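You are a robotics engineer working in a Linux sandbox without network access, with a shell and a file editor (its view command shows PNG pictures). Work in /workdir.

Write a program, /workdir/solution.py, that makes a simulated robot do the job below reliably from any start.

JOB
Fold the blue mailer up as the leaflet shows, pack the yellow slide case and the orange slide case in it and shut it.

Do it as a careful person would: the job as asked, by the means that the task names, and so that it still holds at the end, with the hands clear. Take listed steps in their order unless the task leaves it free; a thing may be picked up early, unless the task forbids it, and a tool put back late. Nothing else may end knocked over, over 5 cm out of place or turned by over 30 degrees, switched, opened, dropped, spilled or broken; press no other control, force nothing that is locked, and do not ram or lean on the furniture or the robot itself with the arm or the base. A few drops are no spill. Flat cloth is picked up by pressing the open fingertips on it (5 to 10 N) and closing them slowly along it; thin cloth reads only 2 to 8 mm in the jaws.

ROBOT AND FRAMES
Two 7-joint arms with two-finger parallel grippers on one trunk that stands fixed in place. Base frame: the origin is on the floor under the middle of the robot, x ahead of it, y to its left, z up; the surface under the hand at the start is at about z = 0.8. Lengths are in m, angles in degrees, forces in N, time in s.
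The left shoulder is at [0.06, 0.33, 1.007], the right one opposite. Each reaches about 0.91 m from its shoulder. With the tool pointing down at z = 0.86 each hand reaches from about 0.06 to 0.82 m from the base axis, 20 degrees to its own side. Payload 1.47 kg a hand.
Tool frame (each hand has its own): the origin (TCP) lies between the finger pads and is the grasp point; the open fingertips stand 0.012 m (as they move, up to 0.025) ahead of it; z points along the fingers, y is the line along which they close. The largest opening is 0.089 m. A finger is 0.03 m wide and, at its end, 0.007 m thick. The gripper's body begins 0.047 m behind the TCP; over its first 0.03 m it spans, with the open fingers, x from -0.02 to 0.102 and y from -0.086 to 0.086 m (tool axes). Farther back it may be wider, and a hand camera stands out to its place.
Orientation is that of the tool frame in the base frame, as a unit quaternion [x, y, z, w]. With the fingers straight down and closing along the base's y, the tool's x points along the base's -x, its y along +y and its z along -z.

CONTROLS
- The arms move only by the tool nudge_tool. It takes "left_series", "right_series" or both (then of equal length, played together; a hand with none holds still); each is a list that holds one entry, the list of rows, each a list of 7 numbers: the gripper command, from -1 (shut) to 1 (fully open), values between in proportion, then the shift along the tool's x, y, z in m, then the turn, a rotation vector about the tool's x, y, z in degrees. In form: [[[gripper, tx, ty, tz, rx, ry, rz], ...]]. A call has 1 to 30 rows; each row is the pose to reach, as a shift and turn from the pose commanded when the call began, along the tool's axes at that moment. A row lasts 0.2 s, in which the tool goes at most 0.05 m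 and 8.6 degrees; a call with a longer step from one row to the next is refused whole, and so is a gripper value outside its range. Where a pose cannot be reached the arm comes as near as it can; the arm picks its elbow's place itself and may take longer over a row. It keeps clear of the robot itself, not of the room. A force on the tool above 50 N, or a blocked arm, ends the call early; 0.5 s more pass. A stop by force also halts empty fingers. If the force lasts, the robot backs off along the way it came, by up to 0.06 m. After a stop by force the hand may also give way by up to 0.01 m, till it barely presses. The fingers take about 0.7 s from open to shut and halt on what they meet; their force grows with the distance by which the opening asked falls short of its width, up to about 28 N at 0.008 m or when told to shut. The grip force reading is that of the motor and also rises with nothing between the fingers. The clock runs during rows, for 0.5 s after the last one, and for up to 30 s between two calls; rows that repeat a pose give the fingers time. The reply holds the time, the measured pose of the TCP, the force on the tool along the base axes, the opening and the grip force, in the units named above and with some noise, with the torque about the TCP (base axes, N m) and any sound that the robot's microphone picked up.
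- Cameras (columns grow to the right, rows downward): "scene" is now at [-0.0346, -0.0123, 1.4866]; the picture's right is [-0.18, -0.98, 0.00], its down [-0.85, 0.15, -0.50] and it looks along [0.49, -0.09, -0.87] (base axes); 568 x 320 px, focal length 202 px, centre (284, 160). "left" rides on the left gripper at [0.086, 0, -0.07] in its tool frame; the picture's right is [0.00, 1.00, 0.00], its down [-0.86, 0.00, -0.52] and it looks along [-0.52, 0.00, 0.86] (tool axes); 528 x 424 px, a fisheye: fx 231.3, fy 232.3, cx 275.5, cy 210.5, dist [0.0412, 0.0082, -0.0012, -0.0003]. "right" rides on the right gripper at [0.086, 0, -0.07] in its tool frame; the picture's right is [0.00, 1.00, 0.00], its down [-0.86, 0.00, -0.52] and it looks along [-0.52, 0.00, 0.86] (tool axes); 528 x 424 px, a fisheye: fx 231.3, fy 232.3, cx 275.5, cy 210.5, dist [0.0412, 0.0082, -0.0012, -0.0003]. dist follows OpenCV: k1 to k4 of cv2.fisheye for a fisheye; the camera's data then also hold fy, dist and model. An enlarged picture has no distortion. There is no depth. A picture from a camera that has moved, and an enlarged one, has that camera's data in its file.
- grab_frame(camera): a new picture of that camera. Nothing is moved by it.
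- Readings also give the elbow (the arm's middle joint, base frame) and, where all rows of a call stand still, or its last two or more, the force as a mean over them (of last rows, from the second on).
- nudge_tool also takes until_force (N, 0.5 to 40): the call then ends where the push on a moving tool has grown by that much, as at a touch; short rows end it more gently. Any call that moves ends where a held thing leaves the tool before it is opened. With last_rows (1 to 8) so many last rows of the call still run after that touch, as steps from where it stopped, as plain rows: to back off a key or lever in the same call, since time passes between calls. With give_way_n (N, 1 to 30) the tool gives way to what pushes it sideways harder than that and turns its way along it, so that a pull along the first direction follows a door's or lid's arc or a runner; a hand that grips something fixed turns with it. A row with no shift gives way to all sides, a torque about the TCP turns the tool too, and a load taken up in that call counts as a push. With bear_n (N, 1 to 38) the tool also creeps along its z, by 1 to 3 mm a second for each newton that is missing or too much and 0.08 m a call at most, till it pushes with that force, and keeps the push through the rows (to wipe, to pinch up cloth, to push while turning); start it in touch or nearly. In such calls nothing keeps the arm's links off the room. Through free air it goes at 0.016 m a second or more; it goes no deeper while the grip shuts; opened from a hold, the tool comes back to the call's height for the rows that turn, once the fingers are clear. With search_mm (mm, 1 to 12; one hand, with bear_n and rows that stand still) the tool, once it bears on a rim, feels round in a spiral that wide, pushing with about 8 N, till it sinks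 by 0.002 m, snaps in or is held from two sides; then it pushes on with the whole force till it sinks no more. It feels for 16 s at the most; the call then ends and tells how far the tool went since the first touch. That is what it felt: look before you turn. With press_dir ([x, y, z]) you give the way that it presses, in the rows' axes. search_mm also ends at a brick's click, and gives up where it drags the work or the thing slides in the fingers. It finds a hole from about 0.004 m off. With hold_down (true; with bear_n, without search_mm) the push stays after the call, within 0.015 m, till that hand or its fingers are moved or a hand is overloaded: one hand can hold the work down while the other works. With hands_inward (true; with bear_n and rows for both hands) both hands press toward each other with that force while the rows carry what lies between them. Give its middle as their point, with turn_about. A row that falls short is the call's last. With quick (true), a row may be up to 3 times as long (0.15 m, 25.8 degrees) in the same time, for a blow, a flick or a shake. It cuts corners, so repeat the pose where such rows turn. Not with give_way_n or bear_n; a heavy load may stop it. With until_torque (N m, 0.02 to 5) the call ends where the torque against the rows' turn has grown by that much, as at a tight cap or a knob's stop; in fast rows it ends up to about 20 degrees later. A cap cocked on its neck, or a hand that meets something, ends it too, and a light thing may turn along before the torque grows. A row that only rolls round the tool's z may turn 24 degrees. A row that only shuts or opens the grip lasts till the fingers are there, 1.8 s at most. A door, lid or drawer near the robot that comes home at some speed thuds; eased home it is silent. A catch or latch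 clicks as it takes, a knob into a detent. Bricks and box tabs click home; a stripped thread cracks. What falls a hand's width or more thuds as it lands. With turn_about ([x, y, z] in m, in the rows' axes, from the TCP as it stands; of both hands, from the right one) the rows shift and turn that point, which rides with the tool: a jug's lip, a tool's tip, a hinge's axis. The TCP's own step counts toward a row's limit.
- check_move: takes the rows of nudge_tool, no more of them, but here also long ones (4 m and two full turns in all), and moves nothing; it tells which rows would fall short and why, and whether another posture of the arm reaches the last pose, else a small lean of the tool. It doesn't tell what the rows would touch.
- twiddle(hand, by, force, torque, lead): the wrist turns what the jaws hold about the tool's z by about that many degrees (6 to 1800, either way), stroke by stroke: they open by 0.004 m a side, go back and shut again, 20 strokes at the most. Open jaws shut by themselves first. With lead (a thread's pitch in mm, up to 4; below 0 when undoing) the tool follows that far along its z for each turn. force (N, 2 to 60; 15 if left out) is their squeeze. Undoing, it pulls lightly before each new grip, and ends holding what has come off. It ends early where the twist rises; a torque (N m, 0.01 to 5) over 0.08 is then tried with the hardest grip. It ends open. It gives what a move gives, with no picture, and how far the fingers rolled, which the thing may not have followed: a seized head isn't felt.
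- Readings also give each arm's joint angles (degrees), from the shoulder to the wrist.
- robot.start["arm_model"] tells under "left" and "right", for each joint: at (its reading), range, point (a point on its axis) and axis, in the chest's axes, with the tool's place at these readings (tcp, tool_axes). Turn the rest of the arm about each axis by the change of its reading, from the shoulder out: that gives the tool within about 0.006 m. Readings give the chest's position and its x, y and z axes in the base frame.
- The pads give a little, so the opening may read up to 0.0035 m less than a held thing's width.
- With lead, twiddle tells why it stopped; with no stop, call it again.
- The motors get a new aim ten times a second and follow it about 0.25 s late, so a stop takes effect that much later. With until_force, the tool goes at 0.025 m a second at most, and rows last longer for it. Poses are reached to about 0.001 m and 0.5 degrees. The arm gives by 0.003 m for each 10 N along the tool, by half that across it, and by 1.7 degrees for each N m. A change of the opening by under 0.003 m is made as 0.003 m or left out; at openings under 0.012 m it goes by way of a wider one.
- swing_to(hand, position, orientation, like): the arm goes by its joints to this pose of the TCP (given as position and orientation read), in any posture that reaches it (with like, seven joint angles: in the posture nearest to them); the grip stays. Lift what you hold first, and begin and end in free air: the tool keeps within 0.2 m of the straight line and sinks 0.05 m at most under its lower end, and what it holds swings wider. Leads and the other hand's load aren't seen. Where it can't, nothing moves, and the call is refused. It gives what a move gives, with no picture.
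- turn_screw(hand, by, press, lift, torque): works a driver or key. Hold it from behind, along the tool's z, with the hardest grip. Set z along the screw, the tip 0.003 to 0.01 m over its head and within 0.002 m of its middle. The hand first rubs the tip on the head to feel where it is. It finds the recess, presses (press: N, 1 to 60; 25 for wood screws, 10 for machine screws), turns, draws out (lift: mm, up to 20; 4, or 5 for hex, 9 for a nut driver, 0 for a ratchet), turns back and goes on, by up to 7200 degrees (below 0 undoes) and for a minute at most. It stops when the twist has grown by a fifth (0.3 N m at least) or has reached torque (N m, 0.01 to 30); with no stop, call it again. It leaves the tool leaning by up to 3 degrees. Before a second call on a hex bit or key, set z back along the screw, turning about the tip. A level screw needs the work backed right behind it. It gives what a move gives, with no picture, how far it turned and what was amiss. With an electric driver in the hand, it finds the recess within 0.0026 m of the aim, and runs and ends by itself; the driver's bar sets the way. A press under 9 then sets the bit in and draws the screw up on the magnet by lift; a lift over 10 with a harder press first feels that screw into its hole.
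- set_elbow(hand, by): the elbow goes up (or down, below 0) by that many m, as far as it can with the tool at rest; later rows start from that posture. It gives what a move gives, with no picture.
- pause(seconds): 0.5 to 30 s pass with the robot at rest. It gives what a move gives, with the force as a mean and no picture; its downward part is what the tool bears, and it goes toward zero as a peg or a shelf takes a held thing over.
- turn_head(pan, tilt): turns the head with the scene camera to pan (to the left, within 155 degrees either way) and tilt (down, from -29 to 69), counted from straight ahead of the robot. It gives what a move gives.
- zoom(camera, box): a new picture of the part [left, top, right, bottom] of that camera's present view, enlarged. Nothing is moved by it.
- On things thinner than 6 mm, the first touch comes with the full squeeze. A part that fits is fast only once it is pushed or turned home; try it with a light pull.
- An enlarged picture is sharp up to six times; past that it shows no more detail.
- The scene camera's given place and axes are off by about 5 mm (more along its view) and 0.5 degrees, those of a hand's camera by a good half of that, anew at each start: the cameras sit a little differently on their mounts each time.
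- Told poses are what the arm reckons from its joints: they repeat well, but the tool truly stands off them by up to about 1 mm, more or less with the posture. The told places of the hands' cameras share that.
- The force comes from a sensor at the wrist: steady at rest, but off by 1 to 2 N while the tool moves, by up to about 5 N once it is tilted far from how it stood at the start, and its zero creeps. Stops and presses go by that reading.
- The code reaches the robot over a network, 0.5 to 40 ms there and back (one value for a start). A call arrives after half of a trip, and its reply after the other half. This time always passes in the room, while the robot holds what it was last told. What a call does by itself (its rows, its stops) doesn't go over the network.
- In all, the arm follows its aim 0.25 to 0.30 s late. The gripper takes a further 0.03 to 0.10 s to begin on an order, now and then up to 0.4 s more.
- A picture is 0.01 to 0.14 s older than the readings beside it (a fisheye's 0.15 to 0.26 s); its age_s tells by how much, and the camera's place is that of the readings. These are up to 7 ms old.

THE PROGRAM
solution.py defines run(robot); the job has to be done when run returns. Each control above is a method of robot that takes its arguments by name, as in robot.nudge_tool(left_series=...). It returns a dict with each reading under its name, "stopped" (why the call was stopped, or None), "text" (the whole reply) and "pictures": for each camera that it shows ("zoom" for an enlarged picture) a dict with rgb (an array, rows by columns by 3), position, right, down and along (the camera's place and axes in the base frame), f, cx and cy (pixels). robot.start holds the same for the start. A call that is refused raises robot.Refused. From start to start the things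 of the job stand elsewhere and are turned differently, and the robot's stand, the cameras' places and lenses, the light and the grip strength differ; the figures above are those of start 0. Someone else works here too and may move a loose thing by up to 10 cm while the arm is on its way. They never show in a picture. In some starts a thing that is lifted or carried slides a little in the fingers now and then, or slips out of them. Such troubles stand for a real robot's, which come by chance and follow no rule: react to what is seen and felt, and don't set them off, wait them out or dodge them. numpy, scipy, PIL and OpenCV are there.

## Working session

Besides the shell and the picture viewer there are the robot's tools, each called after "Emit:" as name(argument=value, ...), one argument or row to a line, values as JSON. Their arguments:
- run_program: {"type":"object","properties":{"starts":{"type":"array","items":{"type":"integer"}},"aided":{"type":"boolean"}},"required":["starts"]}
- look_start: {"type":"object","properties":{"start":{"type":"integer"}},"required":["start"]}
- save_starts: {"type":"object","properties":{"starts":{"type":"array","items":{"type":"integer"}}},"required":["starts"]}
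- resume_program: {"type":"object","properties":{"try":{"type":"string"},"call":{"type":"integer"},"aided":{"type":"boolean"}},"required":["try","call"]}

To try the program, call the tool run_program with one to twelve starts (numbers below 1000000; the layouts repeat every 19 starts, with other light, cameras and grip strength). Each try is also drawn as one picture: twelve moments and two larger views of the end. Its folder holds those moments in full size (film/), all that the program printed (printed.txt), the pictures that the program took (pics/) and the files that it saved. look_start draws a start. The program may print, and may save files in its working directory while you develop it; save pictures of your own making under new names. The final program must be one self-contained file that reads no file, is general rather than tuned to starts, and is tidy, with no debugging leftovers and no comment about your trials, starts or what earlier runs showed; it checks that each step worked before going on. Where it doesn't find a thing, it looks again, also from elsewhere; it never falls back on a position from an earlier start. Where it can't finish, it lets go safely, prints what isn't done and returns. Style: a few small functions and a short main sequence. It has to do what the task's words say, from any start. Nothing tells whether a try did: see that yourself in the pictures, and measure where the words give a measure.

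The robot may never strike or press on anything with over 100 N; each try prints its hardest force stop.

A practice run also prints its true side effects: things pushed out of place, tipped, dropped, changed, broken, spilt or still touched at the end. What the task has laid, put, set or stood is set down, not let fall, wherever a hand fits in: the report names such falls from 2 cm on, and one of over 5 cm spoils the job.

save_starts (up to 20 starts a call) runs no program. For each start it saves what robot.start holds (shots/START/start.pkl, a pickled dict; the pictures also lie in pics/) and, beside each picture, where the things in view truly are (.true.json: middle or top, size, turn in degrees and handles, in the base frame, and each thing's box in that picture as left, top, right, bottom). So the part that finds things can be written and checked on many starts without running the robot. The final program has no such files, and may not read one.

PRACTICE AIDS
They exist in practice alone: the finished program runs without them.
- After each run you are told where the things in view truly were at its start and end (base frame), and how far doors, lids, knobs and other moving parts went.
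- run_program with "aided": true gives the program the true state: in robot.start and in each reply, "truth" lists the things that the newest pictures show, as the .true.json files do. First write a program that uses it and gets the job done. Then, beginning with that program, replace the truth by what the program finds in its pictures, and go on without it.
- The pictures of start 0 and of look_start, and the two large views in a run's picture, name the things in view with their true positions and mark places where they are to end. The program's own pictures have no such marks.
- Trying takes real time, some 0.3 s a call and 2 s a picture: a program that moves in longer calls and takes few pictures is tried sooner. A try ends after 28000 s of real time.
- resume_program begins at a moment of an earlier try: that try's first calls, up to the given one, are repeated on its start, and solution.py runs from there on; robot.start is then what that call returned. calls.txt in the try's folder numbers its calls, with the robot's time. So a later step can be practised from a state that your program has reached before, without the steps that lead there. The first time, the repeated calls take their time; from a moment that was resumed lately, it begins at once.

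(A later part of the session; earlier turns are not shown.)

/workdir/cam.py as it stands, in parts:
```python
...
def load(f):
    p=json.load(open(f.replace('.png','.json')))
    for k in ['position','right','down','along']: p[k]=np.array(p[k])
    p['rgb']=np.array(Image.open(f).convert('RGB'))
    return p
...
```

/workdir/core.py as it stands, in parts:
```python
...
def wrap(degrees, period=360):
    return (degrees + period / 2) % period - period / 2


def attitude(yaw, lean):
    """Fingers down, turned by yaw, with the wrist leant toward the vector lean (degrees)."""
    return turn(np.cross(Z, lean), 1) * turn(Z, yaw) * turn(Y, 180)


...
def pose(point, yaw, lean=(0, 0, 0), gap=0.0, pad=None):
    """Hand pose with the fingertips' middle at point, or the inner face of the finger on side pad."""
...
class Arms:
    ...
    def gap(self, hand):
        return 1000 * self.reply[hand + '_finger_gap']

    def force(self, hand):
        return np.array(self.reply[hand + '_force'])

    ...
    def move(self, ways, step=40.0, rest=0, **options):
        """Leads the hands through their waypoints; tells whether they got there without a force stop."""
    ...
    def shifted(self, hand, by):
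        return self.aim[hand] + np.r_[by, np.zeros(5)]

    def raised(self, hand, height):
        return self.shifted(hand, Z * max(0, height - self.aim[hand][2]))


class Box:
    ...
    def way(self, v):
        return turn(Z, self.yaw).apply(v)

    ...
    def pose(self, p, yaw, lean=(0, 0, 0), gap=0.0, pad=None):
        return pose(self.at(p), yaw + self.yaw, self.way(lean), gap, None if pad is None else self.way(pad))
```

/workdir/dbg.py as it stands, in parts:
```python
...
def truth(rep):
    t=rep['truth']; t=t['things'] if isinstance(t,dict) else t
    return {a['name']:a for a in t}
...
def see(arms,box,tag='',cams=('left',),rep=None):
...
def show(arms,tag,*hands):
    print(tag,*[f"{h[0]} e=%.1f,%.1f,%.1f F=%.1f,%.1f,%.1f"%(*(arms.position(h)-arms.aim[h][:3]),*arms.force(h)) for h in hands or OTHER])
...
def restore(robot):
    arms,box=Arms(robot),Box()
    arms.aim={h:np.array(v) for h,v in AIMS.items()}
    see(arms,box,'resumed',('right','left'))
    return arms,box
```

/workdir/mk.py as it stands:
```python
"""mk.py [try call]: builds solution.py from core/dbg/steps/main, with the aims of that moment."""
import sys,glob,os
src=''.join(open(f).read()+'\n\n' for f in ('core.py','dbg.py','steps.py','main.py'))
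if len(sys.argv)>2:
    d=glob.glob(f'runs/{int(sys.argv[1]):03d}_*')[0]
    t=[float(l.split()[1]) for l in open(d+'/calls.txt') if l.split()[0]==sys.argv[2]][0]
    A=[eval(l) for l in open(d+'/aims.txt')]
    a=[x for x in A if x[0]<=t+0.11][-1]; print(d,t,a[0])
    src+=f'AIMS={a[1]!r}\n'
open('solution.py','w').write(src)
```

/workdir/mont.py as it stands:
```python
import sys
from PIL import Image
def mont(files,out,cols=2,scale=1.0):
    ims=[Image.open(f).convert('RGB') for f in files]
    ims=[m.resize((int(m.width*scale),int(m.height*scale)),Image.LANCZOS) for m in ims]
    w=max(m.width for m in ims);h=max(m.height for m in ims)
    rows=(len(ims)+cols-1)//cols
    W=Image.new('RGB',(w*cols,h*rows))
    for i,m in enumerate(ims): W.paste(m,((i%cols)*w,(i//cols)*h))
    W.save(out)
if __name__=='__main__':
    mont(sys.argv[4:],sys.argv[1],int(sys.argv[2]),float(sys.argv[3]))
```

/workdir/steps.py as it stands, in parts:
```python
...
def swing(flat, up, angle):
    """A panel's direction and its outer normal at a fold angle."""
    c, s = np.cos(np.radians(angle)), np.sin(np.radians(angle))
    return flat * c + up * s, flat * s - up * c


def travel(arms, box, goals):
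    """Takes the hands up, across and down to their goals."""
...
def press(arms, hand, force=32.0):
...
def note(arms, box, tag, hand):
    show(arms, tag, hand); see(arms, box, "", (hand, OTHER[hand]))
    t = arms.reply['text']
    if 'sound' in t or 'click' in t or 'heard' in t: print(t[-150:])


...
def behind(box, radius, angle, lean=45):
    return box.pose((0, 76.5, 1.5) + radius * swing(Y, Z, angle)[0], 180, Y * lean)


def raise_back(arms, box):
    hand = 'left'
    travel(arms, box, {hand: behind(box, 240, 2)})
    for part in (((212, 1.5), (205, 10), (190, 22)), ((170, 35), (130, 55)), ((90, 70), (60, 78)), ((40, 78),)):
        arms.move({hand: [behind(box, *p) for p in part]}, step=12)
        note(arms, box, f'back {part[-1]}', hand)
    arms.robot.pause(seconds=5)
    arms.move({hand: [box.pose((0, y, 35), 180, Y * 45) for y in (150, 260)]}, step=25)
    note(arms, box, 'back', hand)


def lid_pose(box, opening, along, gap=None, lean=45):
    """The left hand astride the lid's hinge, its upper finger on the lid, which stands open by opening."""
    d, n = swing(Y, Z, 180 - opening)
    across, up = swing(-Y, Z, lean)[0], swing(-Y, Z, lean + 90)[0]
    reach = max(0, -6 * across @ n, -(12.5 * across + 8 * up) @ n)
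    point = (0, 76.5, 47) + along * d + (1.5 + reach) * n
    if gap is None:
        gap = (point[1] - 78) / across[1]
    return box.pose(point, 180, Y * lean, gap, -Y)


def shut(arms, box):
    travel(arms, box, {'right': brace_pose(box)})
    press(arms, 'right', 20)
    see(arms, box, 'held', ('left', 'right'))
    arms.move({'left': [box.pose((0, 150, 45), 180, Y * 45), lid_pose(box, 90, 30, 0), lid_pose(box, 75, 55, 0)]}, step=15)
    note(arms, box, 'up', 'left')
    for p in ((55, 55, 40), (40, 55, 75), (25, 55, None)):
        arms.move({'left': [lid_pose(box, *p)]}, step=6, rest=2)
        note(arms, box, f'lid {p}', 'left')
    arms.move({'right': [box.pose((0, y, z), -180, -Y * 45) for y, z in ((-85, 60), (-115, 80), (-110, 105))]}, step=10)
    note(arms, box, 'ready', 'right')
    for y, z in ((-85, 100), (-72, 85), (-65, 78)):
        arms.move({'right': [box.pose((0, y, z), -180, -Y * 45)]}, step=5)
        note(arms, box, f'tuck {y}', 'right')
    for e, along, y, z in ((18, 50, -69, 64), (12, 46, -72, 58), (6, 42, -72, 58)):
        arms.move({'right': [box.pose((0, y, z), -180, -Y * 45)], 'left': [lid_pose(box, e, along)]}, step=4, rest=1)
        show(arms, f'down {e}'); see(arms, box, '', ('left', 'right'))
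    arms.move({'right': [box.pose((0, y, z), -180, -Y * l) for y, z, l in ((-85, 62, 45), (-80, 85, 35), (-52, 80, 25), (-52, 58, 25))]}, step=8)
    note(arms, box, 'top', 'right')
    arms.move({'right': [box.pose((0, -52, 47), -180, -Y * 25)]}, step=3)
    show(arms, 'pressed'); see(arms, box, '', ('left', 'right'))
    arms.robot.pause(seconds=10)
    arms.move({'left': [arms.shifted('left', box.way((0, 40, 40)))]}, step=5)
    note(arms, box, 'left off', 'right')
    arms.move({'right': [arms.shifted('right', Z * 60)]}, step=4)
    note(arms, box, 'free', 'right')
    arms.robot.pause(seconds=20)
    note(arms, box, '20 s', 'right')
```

View /workdir/start0/pics/000_scene.png

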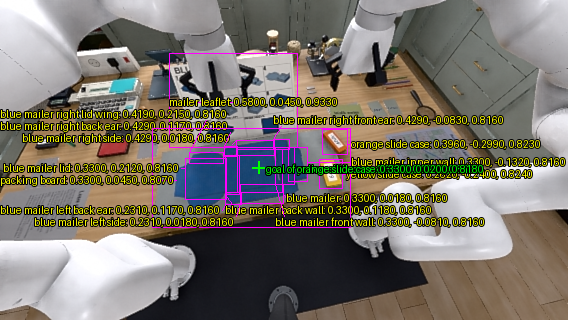

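View /workdir/runs/029_start0/film.png

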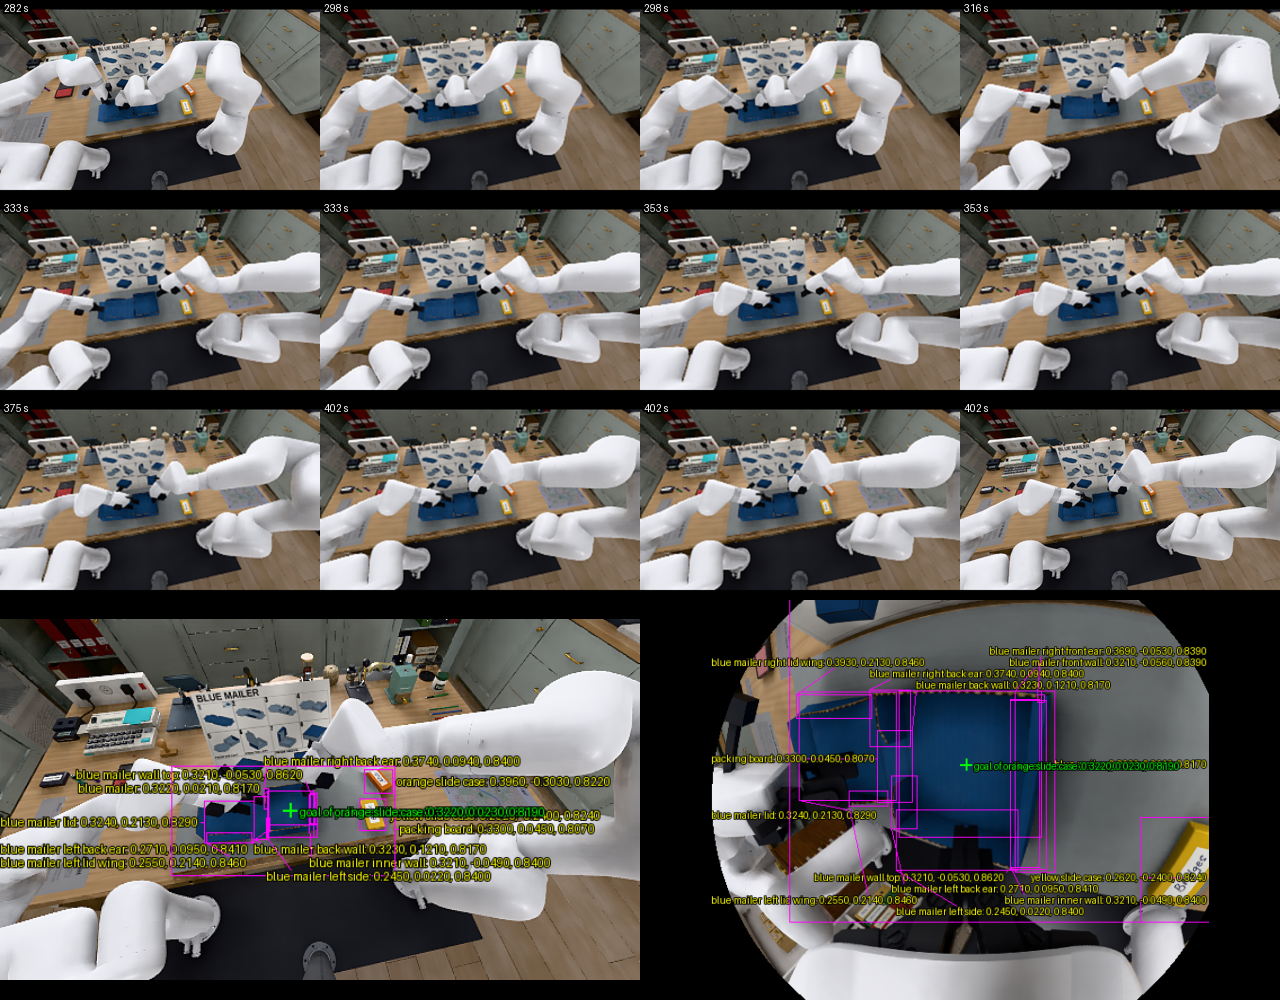

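```bash
cd /workdir && cat runs/028_start0/printed.txt && sed -n '/^def run/,$p' runs/028_start0/solution.py | head -70; ls runs/028_start0/pics | grep png | tr '\n' ' '
```

```text
   # resumed ([324.0, 21.0], 0)  RS=89 LS=89 RBe=90 LBe=90 WT=81 IW=98 RW=102 LW=99
resync left [-0.7 -0.5  4.2  0.1  1.4  0.2  0.   0. ]
pried 8.3 l e=0.8,5.3,1.7 F=-3.0,12.9,6.9
   #    FLAP=42
   # set   FLAP=17
over l e=0.7,0.8,0.4 F=0.9,0.7,3.0
   #    FLAP=160
over 175 l e=0.8,0.3,0.5 F=1.1,0.6,3.1
   #    FLAP=170
over 183 l e=0.7,1.5,1.7 F=-1.6,3.9,6.7
   #    FLAP=172
over 190 l e=1.0,3.1,2.5 F=-1.7,5.8,8.0
   #    
   # flap ([325.0, 20.0], 0)  FLAP=102
press r e=3.1,-0.5,6.6 F=-1.8,-2.7,12.4
   # held ([321.0, 19.0], 0)  RFe=90 LFe=91 FW=91
tuck gap 2.8
tuck up l e=0.5,1.0,-0.1 F=0.0,2.0,0.3
   #  ([321.0, 22.0], 0)  BW=18 LID=23 FLAP=92
let go l e=-0.5,0.6,-0.3 F=0.4,-0.3,0.2
   #  ([321.0, 24.0], 0)  FW=89 BW=1 LID=5 FLAP=96
back 30 l e=-0.2,0.5,-0.3 F=-0.1,2.0,0.2
   #  ([321.0, 22.0], 0)  FW=90 BW=15 LID=19
back 60 l e=-0.3,0.2,-0.7 F=0.2,0.7,0.1
   #  ([321.0, 32.0], 0) tilt15 FW=90 BW=16 LID=35
back 90 l e=0.0,1.3,-0.7 F=0.4,4.1,0.6
   #  ([321.0, 30.0], 0) tilt18 FW=90 BW=76 LID=-14 FLAP=95
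STOP stopped in row 5 (left hand): the held thing left the tool; the commanded pose is now the measured one
back l e=-0.0,0.4,0.6 F=-0.3,-0.2,-0.3
   #  ([321.0, 37.0], 0)  FW=89 LID=-0 FLAP=97
behind l e=-0.1,0.6,-0.2 F=0.2,0.8,0.5
   #  ([321.0, 24.0], 0)  BW=39
up l e=0.1,0.2,0.4 F=0.2,0.4,0.0
   #  ([322.0, 24.0], 0) tilt1 BW=80 LID=13
lid 25 l e=-0.1,0.5,0.3 F=-0.2,0.8,0.2
   #  ([322.0, 25.0], 0) tilt1 BW=90 LID=20
lid 45 l e=0.4,0.5,-0.4 F=-0.1,1.3,0.6
   #  ([322.0, 24.0], 0) tilt1 LID=39
lid 60 l e=0.1,0.3,0.5 F=-0.2,0.7,0.8
   #    LID=54
lid 70 l e=0.5,0.3,0.4 F=0.5,0.7,0.8
   #    LID=64
lid 78 l e=-0.3,0.2,0.5 F=-0.2,0.4,0.9
   #    LID=72
lid 84 l e=0.3,0.4,0.6 F=0.2,0.2,1.1
   #    LID=78
lid 90 l e=-0.2,0.4,-0.3 F=-0.3,0.2,1.1
   #    LID=85
lid 95 l e=-0.2,0.4,1.0 F=-0.1,-0.5,1.7
   #    LID=90
lid 100 l e=-0.2,-0.1,3.3 F=-2.1,1.3,7.9
   #    LID=92
off l e=0.2,0.6,0.6 F=-0.2,-0.1,0.1
   #  ([321.0, 24.0], 0)  RBe=89 LBe=88 BW=66 LID=59
def run(robot):
    arms, box = restore(robot)
    fold_flap(arms, box, 180, np.array([0, 264.5, 1.5]), Y, 'FLAP')
    arms.move({'right': [arms.shifted('right', Z * 22)]}, step=5)
    travel(arms, box, {'right': brace_pose(box)})
    press(arms, 'right', 15)
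    see(arms, box, 'held', ('left', 'right'))
    raise_back(arms, box)
    shut(arms, box)


AIMS={'left': [388.30520023766854, 247.0, 925.0, 270.0, 5.0, 0.0, 0.0, 45.0], 'right': [325.22172181571074, 166.38131861896224, 818.4686873459525, -180.68602264360166, -0.35919203371197495, -29.997849607645513, 0.0, 0.0]}
265_right.png 266_left.png 273_left.png 276_left.png 278_left.png 279_right.png 281_left.png 282_right.png 284_left.png 285_right.png 287_left.png 288_right.png 293_left.png 294_right.png 303_left.png 304_right.png 310_left.png 311_right.png 314_left.png 315_right.png 318_left.png 319_right.png 321_left.png 322_right.png 324_left.png 325_right.png 331_left.png 332_right.png 334_left.png 335_right.png 337_left.png 338_right.png 340_left.png 341_right.png 343_left.png 344_right.png 346_left.png 347_right.png 349_left.png 350_right.png 352_left.png 353_right.png 355_left.png 356_right.png 359_left.png 360_right.png 362_left.png 363_right.png 365_left.png 366_right.png 367_scene.png 369_left.png 370_right.png 
```

```bash
cd /workdir && python -c "
import json
t=json.load(open('shots/0/pics/000_scene.true.json'))
t=t['things'] if isinstance(t,dict) else t
for a in t: print({k:v for k,v in a.items() if k not in ('box',)})
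" | cut -c1-420; ls *.png | head -50
```

```text
{'name': 'blue mailer', 'centre': [0.33, 0.018, 0.816], 'size': [0.153, 0.153, 0.003], 'yaw': 0.0, 'tilt': 0, 'foot_top_z': [0.815, 0.818]}
{'name': 'yellow slide case', 'centre': [0.262, -0.24, 0.824], 'size': [0.104, 0.055, 0.018], 'yaw': 0.0, 'tilt': 0, 'foot_top_z': [0.815, 0.833]}
{'name': 'blue mailer inside', 'top': [0.33, 0.02, 0.818], 'size': [0.126, 0.116], 'yaw': 0.0}
{'name': 'orange slide case', 'centre': [0.396, -0.299, 0.823], 'size': [0.104, 0.055, 0.018], 'yaw': 24.0, 'tilt': 18, 'foot_top_z': [0.8, 0.846]}
{'name': 'mailer leaflet', 'centre': [0.58, 0.045, 0.933], 'size': [0.42, 0.193, 0.265], 'yaw': -90.0, 'tilt': 0, 'foot_top_z': [0.8, 1.065]}
{'name': 'blue mailer right side', 'centre': [0.429, 0.018, 0.816], 'moves': 'turns', 'axis': [0.0, -1.0, 0.0], 'pivot': [0.406, 0.018, 0.816], 'now': -0.0, 'shut_open': [90.0, 0.0]}
{'name': 'blue mailer right back ear', 'centre': [0.429, 0.117, 0.816], 'handles': [[0.425, 0.136, 0.816]], 'moves': 'turns', 'axis': [1.0, 0.0, 0.0], 'pivot': [0.43, 0.092, 0.816], 'now': 0.0, 'shut_open': [90.0, 0.0]}
{'name': 'blue mailer back wall', 'centre': [0.33, 0.118, 0.816], 'moves': 'turns', 'axis': [1.0, 0.0, 0.0], 'pivot': [0.33, 0.095, 0.816], 'now': -0.0, 'shut_open': [90.0, 0.0]}
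{'name': 'packing board', 'centre': [0.33, 0.045, 0.807], 'size': [0.68, 0.29, 0.015], 'yaw': -90.0, 'tilt': 0, 'foot_top_z': [0.8, 0.815]}
{'name': 'blue mailer right front ear', 'centre': [0.429, -0.083, 0.816], 'handles': [[0.425, -0.106, 0.816]], 'moves': 'turns', 'axis': [-1.0, 0.0, 0.0], 'pivot': [0.43, -0.055, 0.816], 'now': -0.0, 'shut_open': [90.0, 0.0]}
{'name': 'blue mailer right lid wing', 'centre': [0.419, 0.215, 0.816], 'handles': [[0.431, 0.225, 0.816]], 'moves': 'turns', 'axis': [0.0, -1.0, 0.0], 'pivot': [0.402, 0.212, 0.816], 'now': 0.0, 'shut_open': [90.0, 0.0]}
{'name': 'blue mailer front wall', 'centre': [0.33, -0.081, 0.816], 'moves': 'turns', 'axis': [-1.0, 0.0, 0.0], 'pivot': [0.33, -0.058, 0.816], 'now': -0.0, 'shut_open': [90.0, 0.0]}
{'name': 'blue mailer lid', 'centre': [0.33, 0.212, 0.816], 'moves': 'turns', 'axis': [1.0, 0.0, 0.0], 'pivot': [0.33, 0.14, 0.816], 'now': 0.0, 'shut_open': [90.0, 0.0]}
{'name': 'blue mailer left side', 'centre': [0.231, 0.018, 0.816], 'moves': 'turns', 'axis': [0.0, 1.0, 0.0], 'pivot': [0.253, 0.018, 0.816], 'now': -0.0, 'shut_open': [90.0, 0.0]}
{'name': 'blue mailer left back ear', 'centre': [0.231, 0.117, 0.816], 'handles': [[0.24, 0.136, 0.816]], 'moves': 'turns', 'axis': [1.0, 0.0, 0.0], 'pivot': [0.23, 0.092, 0.816], 'now': 0.0, 'shut_open': [90.0, 0.0]}
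{'name': 'blue mailer inner wall', 'centre': [0.33, -0.132, 0.816], 'handles': [[0.33, -0.146, 0.816]], 'moves': 'turns', 'axis': [-1.0, 0.0, 0.0], 'pivot': [0.33, -0.11, 0.816], 'now': 0.0, 'shut_open': [90.0, 0.0]}ls: cannot access '*.png': No such file or directory
```

```bash
cd /workdir && ls; ls runs/00[2-6]_*/pics | grep -i zoom | head -20; python -c "
import json
t=json.load(open('shots/0/pics/000_scene.true.json'))
t=t['things'] if isinstance(t,dict) else t
for a in t[16:]: print({k:v for k,v in a.items() if k not in ('box',)})
" | cut -c1-420
```

```text
ann.py
cam.py
core.py
dbg.py
exp.py
kin.py
lib.py
main.py
mk.py
mont.py
pics
runs
shots
solution.py
start0
steps.py
tab.py
005_zoom.json
005_zoom.png
006_zoom.json
006_zoom.png
007_zoom.json
007_zoom.png
008_zoom.json
008_zoom.png
009_zoom.json
009_zoom.png
010_zoom.json
010_zoom.png
013_zoom.json
013_zoom.png
014_zoom.json
014_zoom.png
015_zoom.json
015_zoom.png
016_zoom.json
016_zoom.png
```

```bash
cd /workdir && ls pics; ls runs/00[2-6]_*/pics/*zoom.png
```

```text
a.png
b.png
g0.png
g1.png
g2.png
g3.png
g4.png
g5.png
mont.png
runs/003_start0/pics/005_zoom.png
runs/003_start0/pics/006_zoom.png
runs/003_start0/pics/007_zoom.png
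runs/003_start0/pics/008_zoom.png
runs/003_start0/pics/009_zoom.png
runs/003_start0/pics/010_zoom.png
runs/003_start0/pics/013_zoom.png
runs/003_start0/pics/014_zoom.png
runs/003_start0/pics/015_zoom.png
runs/003_start0/pics/016_zoom.png
runs/004_start0/pics/005_zoom.png
runs/004_start0/pics/008_zoom.png
runs/004_start0/pics/010_zoom.png
runs/004_start0/pics/012_zoom.png
runs/004_start0/pics/015_zoom.png
runs/004_start0/pics/016_zoom.png
runs/005_start0/pics/017_zoom.png
runs/005_start0/pics/019_zoom.png
runs/005_start0/pics/021_zoom.png
runs/005_start0/pics/023_zoom.png
runs/005_start0/pics/026_zoom.png
runs/005_start0/pics/028_zoom.png
runs/005_start0/pics/030_zoom.png
runs/005_start0/pics/032_zoom.png
runs/005_start0/pics/035_zoom.png
runs/005_start0/pics/037_zoom.png
runs/005_start0/pics/040_zoom.png
```

```bash
cd /workdir && python mont.py pics/mont.png 3 0.8 runs/003_start0/pics/00[5-9]_zoom.png runs/003_start0/pics/010_zoom.png
```

```text
(no output)
```

View /workdir/pics/mont.png

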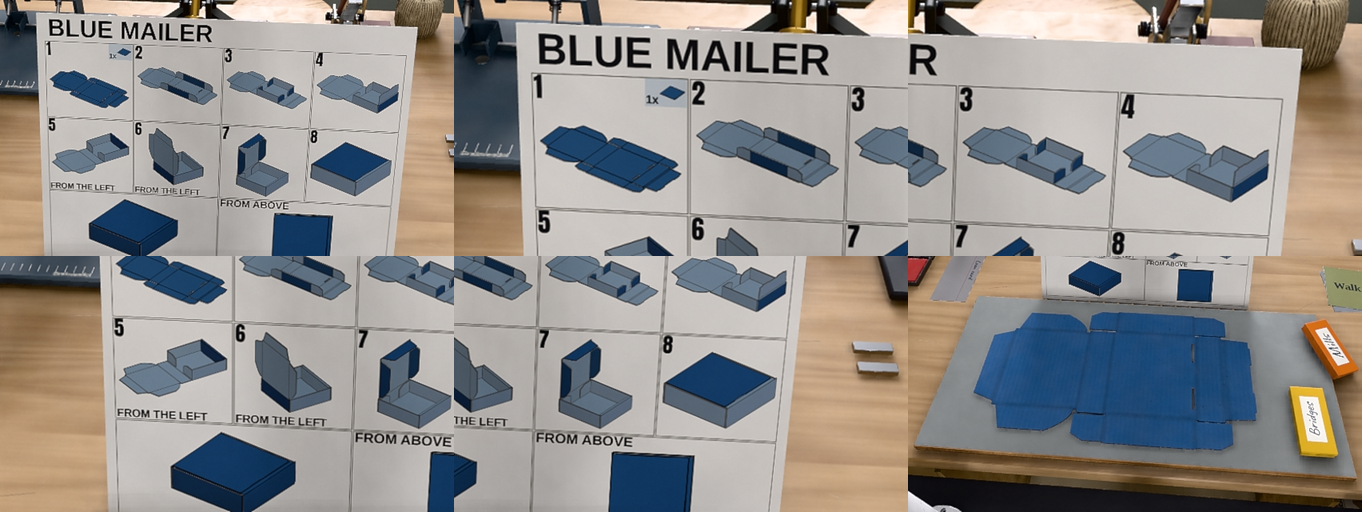

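```bash
cd /workdir
python - <<'E'
import re
s=open('steps.py').read()
a=s.index('def raise_back'); b=s.index('def lid_pose')
s=s[:a]+'''def lean_pose(box, y, z):
    return box.pose((0, y, z), 180, Y * 45)


def raise_back(arms, box):
    hand = 'left'
    travel(arms, box, {hand: lean_pose(box, 315, 6)})
    arms.move({hand: [lean_pose(box, *p) for p in ((278, 5), (268, 10), (254, 13))]}, step=6)
    note(arms, box, 'under', hand)
    arms.move({hand: [lean_pose(box, *((0, 67.5, -24.5) + 187 * swing(Y, Z, a)[0])[1:]) for a in (20, 30, 40, 50)]}, step=12)
    note(arms, box, 'ramp', hand)
    for part in (((130, 58),), ((100, 75), (85, 90))):
        arms.move({hand: [behind(box, *p) for p in part]}, step=12)
        note(arms, box, f'back {part[-1]}', hand)
    arms.robot.pause(seconds=5)
    arms.move({hand: [lean_pose(box, *p) for p in ((120, 70), (190, 60))]}, step=15)
    note(arms, box, 'back', hand)


def pack(arms, box, name, y):
    hand = 'right'
    arms.move({hand: [arms.raised(hand, box.origin[2] + 130)]})
    case = truth(arms.robot.grab_frame(camera='scene'))[name + ' slide case']
    print(case['centre'], case['yaw'], case['tilt'])
    lean = -Y * case['tilt']
    yaw = wrap(case['yaw'], 180) - 180
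    normal = -attitude(yaw, lean).apply(Z)
    centre = 1000 * np.array(case['centre'])
    at = lambda up, gap: np.r_[pose(centre + up * normal, yaw, lean, 55)[:7], gap]
    travel(arms, box, {hand: at(30, 80)})
    arms.move({hand: [at(-1, 80)]}, step=10)
    arms.move({hand: [at(-1, 47)]}, rest=3)
    before = arms.force(hand)
    top = box.origin[2] + 48 + 8 + 8
    arms.move({hand: [at(15, 47), pose(np.r_[centre[:2], top], yaw, (0, 0, 0), 47)]}, step=12, rest=3)
    print('gap', arms.gap(hand), arms.reply['right_grip_force'], arms.force(hand) - before)
    goal = lambda z, gap: np.r_[box.pose((0, y, z), -180, gap=55)[:7], gap]
    arms.move({hand: [goal(64, 47)]}, step=25)
    arms.move({hand: [goal(20, 47), goal(11, 47)]}, step=8)
    show(arms, 'down', hand)
    arms.move({hand: [goal(11, 60)]}, rest=3)
    show(arms, 'open', hand)
    arms.move({hand: [goal(30, 60), goal(90, 60)]}, step=15)
    case = see(arms, box, 'packed', ('right',))[name + ' slide case']
    print(1000 * np.array(case['centre']) - box.origin, case['yaw'], case['tilt'])


'''+s[b:]
a=s.index('def shut(')
s=s[:a]+'''def shut(arms, box):
    travel(arms, box, {'right': box.pose((0, -20, 26), -180, -Y * 33)})
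    press(arms, 'right', 15)
    see(arms, box, 'held', ('left', 'right'))
    arms.move({'left': [behind(box, 90, 55), behind(box, 95, 75), lid_pose(box, 90, 55, 0), lid_pose(box, 70, 55, 0)]}, step=15)
    note(arms, box, 'up', 'left')
    arms.move({'right': [box.pose((0, y, z), -180, -Y * l) for y, z, l in ((-35, 50, 35), (-115, 85, 45))]}, step=15)
    note(arms, box, 'right off', 'left')
    for p in ((55, 55, 40), (40, 55, 75), (25, 55, None)):
        arms.move({'left': [lid_pose(box, *p)]}, step=6, rest=2)
        note(arms, box, f'lid {p}', 'left')
    arms.move({'right': [box.pose((0, -110, 105), -180, -Y * 45)]}, step=10)
    for y, z in ((-85, 100), (-72, 85), (-65, 78)):
        arms.move({'right': [box.pose((0, y, z), -180, -Y * 45)]}, step=5)
        note(arms, box, f'tuck {y}', 'right')
    for e, along, y, z in ((18, 50, -69, 64), (12, 46, -72, 58), (6, 42, -72, 58)):
        arms.move({'right': [box.pose((0, y, z), -180, -Y * 45)], 'left': [lid_pose(box, e, along)]}, step=4, rest=1)
        show(arms, f'down {e}'); see(arms, box, '', ('left', 'right'))
    arms.move({'right': [box.pose((0, y, z), -180, -Y * l) for y, z, l in ((-85, 62, 45), (-80, 85, 35), (-52, 80, 25), (-52, 58, 25))]}, step=8)
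    note(arms, box, 'top', 'right')
    arms.move({'right': [box.pose((0, -52, 47), -180, -Y * 25)]}, step=3)
    show(arms, 'pressed'); see(arms, box, '', ('left', 'right'))
    arms.robot.pause(seconds=10)
    arms.move({'left': [arms.shifted('left', box.way((0, 40, 40)))]}, step=5)
    note(arms, box, 'left off', 'right')
    arms.move({'right': [arms.shifted('right', Z * 60)]}, step=4)
    note(arms, box, 'free', 'right')
    arms.robot.pause(seconds=20)
    note(arms, box, '20 s', 'right')
'''
open('steps.py','w').write(s)
E
cat > main.py <<'E'
def run(robot):
    arms, box = restore(robot)
    raise_back(arms, box)
    assert box.angles['BW'] > 30
    arms.move({'right': [arms.shifted('right', Z * 15)]}, step=5)
    see(arms, box, 'free', ('left', 'right'))
    pack(arms, box, 'yellow', 42)
    pack(arms, box, 'orange', -23)
    shut(arms, box)
E
python mk.py 29 256
```

```text
runs/029_start0 309.8 309.8
```

Emit:
resume_program(
  try="029",
  call=256,
  aided=true,
)

```text
refused: try: one of 018_start0, 019_start0, 020_start0, 021_start0, 022_start0, 023_start0, 024_start0, 025_start0, 026_start0, 027_start0, 028_start0, 029_start0
```

Emit:
resume_program(
  try="029_start0",
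  call=256,
  aided=true,
)

```text
start 0: the program ran to its end; ended at 460 s after 105 calls; force stops 0; side effects: slide mailer lid is still touched; picture: runs/030_start0/film.png
truly, at the start (base frame, m): blue mailer middle [0.33, 0.018, 0.816], turned 0.0 degrees; yellow slide case middle [0.262, -0.24, 0.824], turned 0.0 degrees; blue mailer inside top [0.33, 0.02, 0.818], turned 0.0 degrees; orange slide case middle [0.396, -0.299, 0.823], turned 24.0 degrees; mailer leaflet middle [0.58, 0.045, 0.933], turned -90.0 degrees; blue mailer right side middle [0.429, 0.018, 0.816], turned to -0.0 degrees (shut 90.0, open 0.0); blue mailer right back ear middle [0.429, 0.117, 0.816], turned to 0.0 degrees (shut 90.0, open 0.0); blue mailer back wall middle [0.33, 0.118, 0.816], turned to -0.0 degrees (shut 90.0, open 0.0); packing board middle [0.33, 0.045, 0.807], turned -90.0 degrees; blue mailer right front ear middle [0.429, -0.083, 0.816], turned to -0.0 degrees (shut 90.0, open 0.0); blue mailer right lid wing middle [0.419, 0.215, 0.816], turned to 0.0 degrees (shut 90.0, open 0.0); blue mailer front wall middle [0.33, -0.081, 0.816], turned to -0.0 degrees (shut 90.0, open 0.0); blue mailer lid middle [0.33, 0.212, 0.816], turned to 0.0 degrees (shut 90.0, open 0.0); blue mailer left side middle [0.231, 0.018, 0.816], turned to -0.0 degrees (shut 90.0, open 0.0); blue mailer left back ear middle [0.231, 0.117, 0.816], turned to 0.0 degrees (shut 90.0, open 0.0); blue mailer inner wall middle [0.33, -0.132, 0.816], turned to 0.0 degrees (shut 90.0, open 0.0)
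truly, at the end (base frame, m): blue mailer middle [0.308, -0.397, 0.801], turned -1.0 degrees; yellow slide case middle [0.308, -0.352, 0.812], turned -1.0 degrees; blue mailer inside top [0.308, -0.395, 0.803], turned -1.0 degrees; orange slide case middle [0.306, -0.416, 0.812], turned 0.0 degrees; blue mailer lid middle [0.309, -0.262, 0.902], turned to 4.0 degrees (shut 90.0, open 0.0); blue mailer lid flap middle [0.31, -0.232, 0.983], turned to 42.5 degrees (shut 90.0, open 0.0); blue mailer right lid wing middle [0.378, -0.276, 0.913], turned to 102.0 degrees (shut 90.0, open 0.0); blue mailer left lid wing middle [0.24, -0.275, 0.913], turned to 99.0 degrees (shut 90.0, open 0.0); blue mailer wall top middle [0.307, -0.47, 0.847], turned to 80.8 degrees (shut 90.0, open 0.0); blue mailer inner wall middle [0.307, -0.467, 0.825], turned to 98.1 degrees (shut 90.0, open 0.0); blue mailer front wall middle [0.307, -0.474, 0.824], turned to 89.4 degrees (shut 90.0, open 0.0); blue mailer back wall middle [0.309, -0.308, 0.821], turned to 57.5 degrees (shut 90.0, open 0.0); blue mailer right front ear middle [0.355, -0.471, 0.824], turned to 89.6 degrees (shut 90.0, open 0.0); blue mailer right back ear middle [0.36, -0.324, 0.824], turned to 88.3 degrees (shut 90.0, open 0.0); blue mailer left back ear middle [0.257, -0.322, 0.824], turned to 88.2 degrees (shut 90.0, open 0.0); blue mailer right side middle [0.385, -0.398, 0.824], turned to 89.1 degrees (shut 90.0, open 0.0)
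truly, parts that move: blue mailer right side turns from 90 (shut) to 0 (open) degrees: -0 at the start, -0 to 89.2 on the way, 89.1 at the end; blue mailer right back ear turns from 90 (shut) to 0 (open) degrees: 0 at the start, 0 to 90 on the way, 88.3 at the end; blue mailer back wall turns from 90 (shut) to 0 (open) degrees: -0 at the start, -0.1 to 90.6 on the way, 57.5 at the end; blue mailer right front ear turns from 90 (shut) to 0 (open) degrees: -0 at the start, -0 to 89.6 on the way, 89.6 at the end; blue mailer right lid wing turns from 90 (shut) to 0 (open) degrees: 0 at the start, 0 to 102.1 on the way, 102 at the end; blue mailer front wall turns from 90 (shut) to 0 (open) degrees: -0 at the start, -0 to 89.4 on the way, 89.4 at the end; blue mailer lid turns from 90 (shut) to 0 (open) degrees: 0 at the start, 0 to 16.1 on the way, 4 at the end; blue mailer left side turns from 90 (shut) to 0 (open) degrees: -0 at the start, -0 to 88.7 on the way, 88.7 at the end
   # resumed ([322.0, 16.0], 0)  RS=89 LS=89 RBe=90 LBe=90 RFe=90 LFe=90 FW=89 WT=81 IW=98 FLAP=42
under l e=0.7,1.4,0.5 F=0.1,2.3,0.3
   #    LID=7 RW=102 LW=99 FLAP=55
ramp l e=0.3,0.9,0.5 F=0.4,0.8,-0.5
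   #    LID=13 FLAP=42
back (130, 58) l e=-0.5,0.8,-0.0 F=-0.1,1.1,0.0
   #    LID=12
back (85, 90) l e=0.2,0.3,-0.1 F=-0.5,1.1,0.7
   #    BW=89 LID=8
back l e=0.5,0.5,0.1 F=0.2,-0.1,-0.2
   #    LID=2
   # free ([319.0, 14.0], 0)  
[0.262, -0.24, 0.824] 0.0 0
gap 55.300000000000004 27.3 [-0.1 -0.2 -0.5]
down r e=0.4,-0.3,1.0 F=0.5,-0.2,-0.3
open r e=0.3,-0.5,0.7 F=0.3,-0.5,0.0
   # packed ([319.0, 13.0], 0)  BW=47
[ 0. 42. 12.] 0.0 0
[0.396, -0.303, 0.822] 23.0 17
gap 55.300000000000004 27.2 [-0.3  0.1 -0.3]
down r e=0.9,0.3,2.4 F=-0.2,-0.9,2.5
open r e=1.0,-0.2,1.4 F=0.5,0.3,1.5
   # packed ([319.0, 12.0], 0)  
[  0. -23.  12.] 0.0 0
press r e=2.4,2.3,8.1 F=-0.2,-0.5,13.0
   # held   RBe=86
up l e=0.4,1.2,0.4 F=0.3,2.2,-0.2
   #    BW=91 LID=16
right off l e=0.2,0.3,0.4 F=0.2,0.8,-0.1
   #  ([318.0, -6.0], 0)  RBe=90 BW=87 LID=7
lid (55, 55, 40) l e=-0.2,0.2,0.2 F=-0.1,0.8,0.2
   #  ([317.0, -41.0], 0)  
lid (40, 55, 75) l e=0.1,0.7,0.3 F=-0.2,1.1,0.0
   #  ([317.0, -91.0], 0)  RBe=89 BW=84
lid (25, 55, None) l e=0.0,0.3,-0.1 F=0.1,0.7,-0.2
   #  ([315.0, -162.0], -1)  BW=76 LID=6
tuck -85 r e=0.9,-0.1,0.8 F=0.3,1.2,-1.3
   #  ([315.0, -163.0], -1)  
tuck -72 r e=0.4,-0.1,0.4 F=0.5,0.9,-1.3
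   #    
tuck -65 r e=0.4,-0.1,0.2 F=0.4,1.0,-1.5
   #    
down 18 l e=0.5,0.5,-0.0 F=-0.3,0.7,-0.4 r e=0.4,0.5,0.7 F=0.4,1.0,-1.1
   #  ([314.0, -243.0], 0)  LBe=88 BW=69 LID=5
down 12 l e=0.2,-0.1,0.2 F=-0.1,0.2,-0.1 r e=0.2,0.2,0.9 F=0.4,1.2,-1.4
   #  ([311.0, -319.0], 1) tilt8 BW=59 LID=3
down 6 l e=0.7,0.1,0.5 F=0.2,0.5,-0.1 r e=1.1,-0.1,1.0 F=0.2,0.9,-1.4
   #  ([308.0, -396.0], -1)  BW=68 LID=4
top r e=0.6,0.6,1.1 F=0.5,0.2,-0.4
   #  ([308.0, -397.0], -1)  
pressed l e=0.5,0.2,0.4 F=-0.3,0.6,0.0 r e=0.7,-0.0,0.5 F=0.3,-0.1,-0.4
   #    
left off r e=0.8,-0.2,0.7 F=0.4,-0.1,-0.4
   #    BW=58
free r e=0.5,0.6,0.7 F=0.8,0.6,-1.1
   #    
20 s r e=0.5,0.6,0.7 F=0.8,0.6,-1.1
   #
```

```bash
cd /workdir
python - <<'E'
A=[eval(l) for l in open('runs/030_start0/aims.txt')]
for t,a in A:
    if t>330 and t<400: print(t,[round(v) for v in a['right']])
E
awk '$2>362 && $2<385' runs/030_start0/calls.txt
```

```text
332.2 [321, -12, 830, -180, 0, -12, 0, 0]
333.3 [321, -12, 845, -180, 0, -12, 0, 0]
334.5 [321, -12, 945, -180, 0, -12, 0, 0]
336.5 [262, -240, 950, -180, 0, 0, 0, 80]
337.4 [262, -240, 876, -180, 0, 0, 0, 80]
338.7 [262, -240, 845, -180, 0, 0, 0, 80]
340.5 [262, -240, 845, -180, 0, 0, 0, 47]
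342.8 [262, -240, 902, -180, 0, 0, 0, 47]
346.7 [319, 56, 901, -180, 0, 0, 0, 47]
348.9 [319, 56, 848, -180, 0, 0, 0, 47]
350.4 [319, 56, 848, -180, 0, 0, 0, 60]
352.9 [319, 56, 927, -180, 0, 0, 0, 60]
353.6 [319, 56, 945, -180, 0, 0, 0, 60]
356.9 [396, -318, 950, -157, 0, -17, 0, 80]
357.9 [396, -318, 872, -157, 0, -17, 0, 80]
359.2 [396, -309, 842, -157, 0, -17, 0, 80]
360.7 [396, -309, 842, -157, 0, -17, 0, 47]
363.1 [396, -303, 902, -157, 0, 0, 0, 47]
367.0 [319, -10, 901, -180, 0, 0, 0, 47]
369.1 [319, -10, 848, -180, 0, 0, 0, 47]
370.6 [319, -10, 848, -180, 0, 0, 0, 60]
372.4 [319, -10, 927, -180, 0, 0, 0, 60]
374.7 [319, -22, 950, -180, 0, -33, 0, 0]
375.9 [319, -22, 862, -180, 0, -33, 0, 0]
376.9 [319, -22, 857, -180, 0, -33, 0, 0]
377.9 [319, -21, 852, -180, 0, -33, 0, 0]
378.6 [318, -23, 852, -180, 0, -33, 0, 0]
379.3 [318, -23, 851, -180, 0, -33, 0, 0]
382.3 [318, -23, 851, -180, 0, -33, 0, 0]
384.9 [319, -121, 918, -180, 0, -45, 0, 0]
386.8 [319, -121, 918, -180, 0, -45, 0, 0]
389.6 [319, -121, 918, -180, 0, -45, 0, 0]
392.5 [319, -121, 918, -180, 0, -45, 0, 0]
396.7 [313, -290, 938, -181, -1, -45, 0, 0]
399.2 [313, -265, 933, -181, -1, -45, 0, 0]
298 363.1 s nudge_tool
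299 367.0 s nudge_tool
300 369.1 s nudge_tool
301 370.6 s nudge_tool
302 372.4 s nudge_tool
303 372.4 s grab_frame
304 374.7 s nudge_tool
305 375.9 s nudge_tool
306 376.9 s nudge_tool
307 377.9 s nudge_tool
308 378.6 s nudge_tool
309 379.3 s nudge_tool
310 379.3 s grab_frame
311 379.4 s grab_frame
312 382.3 s nudge_tool
313 382.3 s grab_frame
314 382.3 s grab_frame
315 384.9 s nudge_tool
316 384.9 s grab_frame
317 384.9 s grab_frame
```

```bash
cd /workdir && python - <<'E'
s=open('steps.py').read()
a=s.index('def lid_pose')
s=s[:a]+'''def lid_pose(box, opening, wall=90):
    """The left hand astride the lid's hinge: one finger on the lid, which stands open by opening, one behind the wall."""
    lean = min(45, opening + 13)
    d, n = swing(Y, Z, 180 - opening)
    across = swing(-Y, Z, lean)[0]
    point = (0, 76.5, 1.5) + 45.5 * swing(Y, Z, wall)[0] + 52 * d + (1.5 + max(0, -6 * across @ n)) * n
    return box.pose(point, 180, Y * lean, max(55, (point[1] - 78) / across[1]), -Y)


def edge_pose(box, y, z, lean):
    """The right hand with the front corners of its fingertips at y, z."""
    return box.pose((0, y, z) - 15 * swing(Y, Z, lean)[0], -270, -Y * lean, 40)


def shut(arms, box):
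    import copy
    spy = copy.deepcopy(box)
    travel(arms, box, {'right': edge_pose(box, -88, 40, 40)})
    arms.move({'right': [edge_pose(box, -78.5, 40, 40)], 'left': [lid_pose(box, 135, 45)]}, step=10, rest=2)
    note(arms, spy, 'braced', 'left')
    for part in (((115, 62), (100, 78), (88, 88)), ((70,), (55,)), ((40,), (30,), (22,))):
        arms.move({'left': [lid_pose(box, *p) for p in part]}, step=6)
        show(arms, f'lid {part[-1]}'); see(arms, spy, '', ('left', 'right'))
    assert spy.angles['LID'] > 50
    arms.move({'right': [edge_pose(box, *p) for p in ((-95, 42, 40), (-106, 60, 20), (-102, 76, 0))]}, step=10)
    note(arms, spy, 'ready', 'right')
    for f in (45, 60, 75, 90, 100):
        y, z = np.array((-55.6, 100.4)) + 36.5 * swing(-Y, -Z, f - 22)[0][1:]
        arms.move({'right': [edge_pose(box, y - 1.5, z - 11, 0)]}, step=4)
        show(arms, f'tuck {f}'); see(arms, spy, '', ('left', 'right'))
    for e in (16, 10):
        arms.move({'right': [edge_pose(box, -66, 51, 0)], 'left': [lid_pose(box, e)]}, step=3)
        show(arms, f'down {e}'); see(arms, spy, '', ('left', 'right'))
    arms.move({'right': [edge_pose(box, -90, 55, 0)]}, step=4)
    note(arms, spy, 'right off', 'right')
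    for e in (5, 0, -3):
        arms.move({'left': [lid_pose(box, e)]}, step=3)
        show(arms, f'down {e}', 'left'); see(arms, spy, '', ('left', 'right'))
    arms.move({'right': [edge_pose(box, *p) for p in ((-90, 80, 10), (-40, 80, 15), (-40, 54, 15))]}, step=8)
    show(arms, 'pressed'); see(arms, spy, '', ('left', 'right'))
    arms.robot.pause(seconds=5)
    arms.move({'left': [arms.shifted('left', box.way((0, 30, 50)))]}, step=5)
    note(arms, spy, 'left off', 'right')
    arms.move({'right': [arms.shifted('right', Z * 60)]}, step=4)
    note(arms, spy, 'free', 'right')
    for t in (5, 15, 30):
        arms.robot.pause(seconds=t)
        see(arms, spy, f'{t} s', ('left', 'right'))
'''
open('steps.py','w').write(s)
E
cat > main.py <<'E'
def run(robot):
    arms, box = restore(robot)
    shut(arms, box)
E
python mk.py 30 303
```

```text
runs/030_start0 372.4 372.4
```

Emit:
resume_program(
  try="030_start0",
  call=303,
  aided=true,
)

```text
start 0: the program ran to its end; ended at 472 s after 72 calls; force stops 0; side effects: none; picture: runs/031_start0/film.png
truly, at the start (base frame, m): blue mailer middle [0.33, 0.018, 0.816], turned 0.0 degrees; yellow slide case middle [0.262, -0.24, 0.824], turned 0.0 degrees; blue mailer inside top [0.33, 0.02, 0.818], turned 0.0 degrees; orange slide case middle [0.396, -0.299, 0.823], turned 24.0 degrees; mailer leaflet middle [0.58, 0.045, 0.933], turned -90.0 degrees; blue mailer right side middle [0.429, 0.018, 0.816], turned to -0.0 degrees (shut 90.0, open 0.0); blue mailer right back ear middle [0.429, 0.117, 0.816], turned to 0.0 degrees (shut 90.0, open 0.0); blue mailer back wall middle [0.33, 0.118, 0.816], turned to -0.0 degrees (shut 90.0, open 0.0); packing board middle [0.33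, 0.045, 0.807], turned -90.0 degrees; blue mailer right front ear middle [0.429, -0.083, 0.816], turned to -0.0 degrees (shut 90.0, open 0.0); blue mailer right lid wing middle [0.419, 0.215, 0.816], turned to 0.0 degrees (shut 90.0, open 0.0); blue mailer front wall middle [0.33, -0.081, 0.816], turned to -0.0 degrees (shut 90.0, open 0.0); blue mailer lid middle [0.33, 0.212, 0.816], turned to 0.0 degrees (shut 90.0, open 0.0); blue mailer left side middle [0.231, 0.018, 0.816], turned to -0.0 degrees (shut 90.0, open 0.0); blue mailer left back ear middle [0.231, 0.117, 0.816], turned to 0.0 degrees (shut 90.0, open 0.0); blue mailer inner wall middle [0.33, -0.132, 0.816], turned to 0.0 degrees (shut 90.0, open 0.0)
truly, at the end (base frame, m): blue mailer middle [0.319, 0.007, 0.816], turned 0.0 degrees; blue mailer inside top [0.319, 0.009, 0.818], turned 0.0 degrees; blue mailer wall top middle [0.319, -0.066, 0.862], turned to 80.8 degrees (shut 90.0, open 0.0); blue mailer back wall middle [0.319, 0.085, 0.839], turned to 87.3 degrees (shut 90.0, open 0.0); blue mailer right back ear middle [0.37, 0.081, 0.839], turned to 89.3 degrees (shut 90.0, open 0.0); blue mailer lid middle [0.319, 0.014, 0.86], turned to 93.7 degrees (shut 90.0, open 0.0); blue mailer lid flap middle [0.319, -0.058, 0.841], turned to 85.9 degrees (shut 90.0, open 0.0); blue mailer inner wall middle [0.319, -0.062, 0.84], turned to 98.1 degrees (shut 90.0, open 0.0); blue mailer front wall middle [0.319, -0.07, 0.839], turned to 89.4 degrees (shut 90.0, open 0.0); blue mailer right front ear middle [0.367, -0.066, 0.839], turned to 89.6 degrees (shut 90.0, open 0.0); packing board middle [0.33, 0.045, 0.807], turned -90.0 degrees; blue mailer right lid wing middle [0.388, 0.012, 0.843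], turned to 101.5 degrees (shut 90.0, open 0.0); blue mailer left side middle [0.242, 0.007, 0.839], turned to 89.3 degrees (shut 90.0, open 0.0); blue mailer right side middle [0.396, 0.007, 0.839], turned to 89.3 degrees (shut 90.0, open 0.0); mailer leaflet middle [0.58, 0.045, 0.933], turned -90.0 degrees; loan card middle [0.53, 0.45, 0.801], turned -180.0 degrees
truly, parts that move: blue mailer right side turns from 90 (shut) to 0 (open) degrees: -0 at the start, -0 to 89.3 on the way, 89.3 at the end; blue mailer right back ear turns from 90 (shut) to 0 (open) degrees: 0 at the start, 0 to 90.1 on the way, 89.3 at the end; blue mailer back wall turns from 90 (shut) to 0 (open) degrees: -0 at the start, -0 to 90.6 on the way, 87.3 at the end; blue mailer right front ear turns from 90 (shut) to 0 (open) degrees: -0 at the start, -0 to 89.6 on the way, 89.6 at the end; blue mailer right lid wing turns from 90 (shut) to 0 (open) degrees: 0 at the start, 0 to 102.1 on the way, 101.5 at the end; blue mailer front wall turns from 90 (shut) to 0 (open) degrees: -0 at the start, -0 to 89.5 on the way, 89.4 at the end; blue mailer lid turns from 90 (shut) to 0 (open) degrees: 0 at the start, 0 to 93.7 on the way, 93.7 at the end; blue mailer left side turns from 90 (shut) to 0 (open) degrees: -0 at the start, -0 to 89.3 on the way, 89.3 at the end
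   # resumed ([319.0, 12.0], 0)  RS=89 LS=89 RFe=90 LFe=90 FW=89 WT=81 IW=98 BW=47 LID=2 RW=102 LW=99 FLAP=43
braced l e=-0.2,0.3,0.1 F=0.2,0.5,-0.1
   #    RBe=87 LBe=86 BW=57
lid (88, 88) l e=-0.2,0.9,0.3 F=0.0,0.7,-0.2 r e=0.2,-0.1,1.2 F=0.5,0.3,-1.5
   #    RBe=89 BW=86 LID=5
lid (55,) l e=0.6,0.9,0.6 F=0.8,1.9,0.7 r e=0.2,-0.3,1.3 F=0.1,-1.1,-1.1
   #  ([319.0, 11.0], 0)  BW=91 LID=31
lid (22,) l e=0.5,0.4,0.2 F=-0.3,0.9,1.5 r e=0.2,-0.2,1.4 F=0.1,0.4,-1.1
   #  ([319.0, 12.0], 0)  LID=66
ready r e=0.5,-0.2,1.1 F=0.4,-0.4,-0.1
   #    
tuck 45 l e=0.5,0.6,0.5 F=-0.2,0.8,1.2 r e=-0.3,0.5,1.1 F=0.4,-0.7,0.0
   #    
tuck 60 l e=0.5,0.7,0.6 F=-0.5,1.7,1.7 r e=-0.0,-0.1,0.7 F=-0.3,-2.3,-0.1
   #    FLAP=57
tuck 75 l e=0.5,0.7,1.0 F=-0.2,2.1,2.2 r e=-0.0,-0.1,0.6 F=0.2,-2.8,-0.3
   #    FLAP=73
tuck 90 l e=0.5,0.7,1.2 F=-0.5,2.2,3.2 r e=0.0,-0.7,0.6 F=1.4,-3.2,-0.7
   #    BW=88 LID=67 FLAP=85
tuck 100 l e=0.5,0.8,1.4 F=-0.6,2.7,3.7 r e=0.0,-1.2,0.2 F=1.2,-2.9,-0.8
   #    FLAP=94
STOP stopped in row 1 (left hand): the held thing left the tool; the commanded pose is now the measured one
down 16 l e=0.3,-0.0,3.2 F=-1.6,2.5,7.4 r e=-0.8,-0.7,-1.2 F=0.6,-3.0,-2.3
   #    BW=90 LID=69 FLAP=98
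down 10 l e=0.5,-0.2,1.8 F=-1.2,2.4,4.8 r e=-0.5,0.1,-0.4 F=0.3,-2.9,-1.6
   #    LID=77 FLAP=99
right off r e=-0.2,0.4,-0.1 F=0.2,-0.1,-0.6
   #  ([319.0, 7.0], 0)  BW=86 LID=83 FLAP=91
down 5 l e=0.2,-1.1,1.4 F=-0.6,0.8,3.2
   #    LID=86
down 0 l e=0.3,-0.9,1.1 F=-0.8,0.6,3.2
   #    LID=90 FLAP=89
down -3 l e=0.5,-1.1,1.3 F=-1.1,-1.0,2.4
   #    BW=87 LID=93 FLAP=87
pressed l e=0.6,-1.0,0.7 F=0.1,-0.8,2.0 r e=0.3,0.4,0.3 F=0.7,-0.4,0.5
   #    
left off r e=0.2,0.7,0.0 F=0.6,0.1,-0.4
   #    LID=94
free r e=-0.4,0.5,0.5 F=0.2,0.1,-0.5
   #    
   # 5 s   
   # 15 s   
   # 30 s
```

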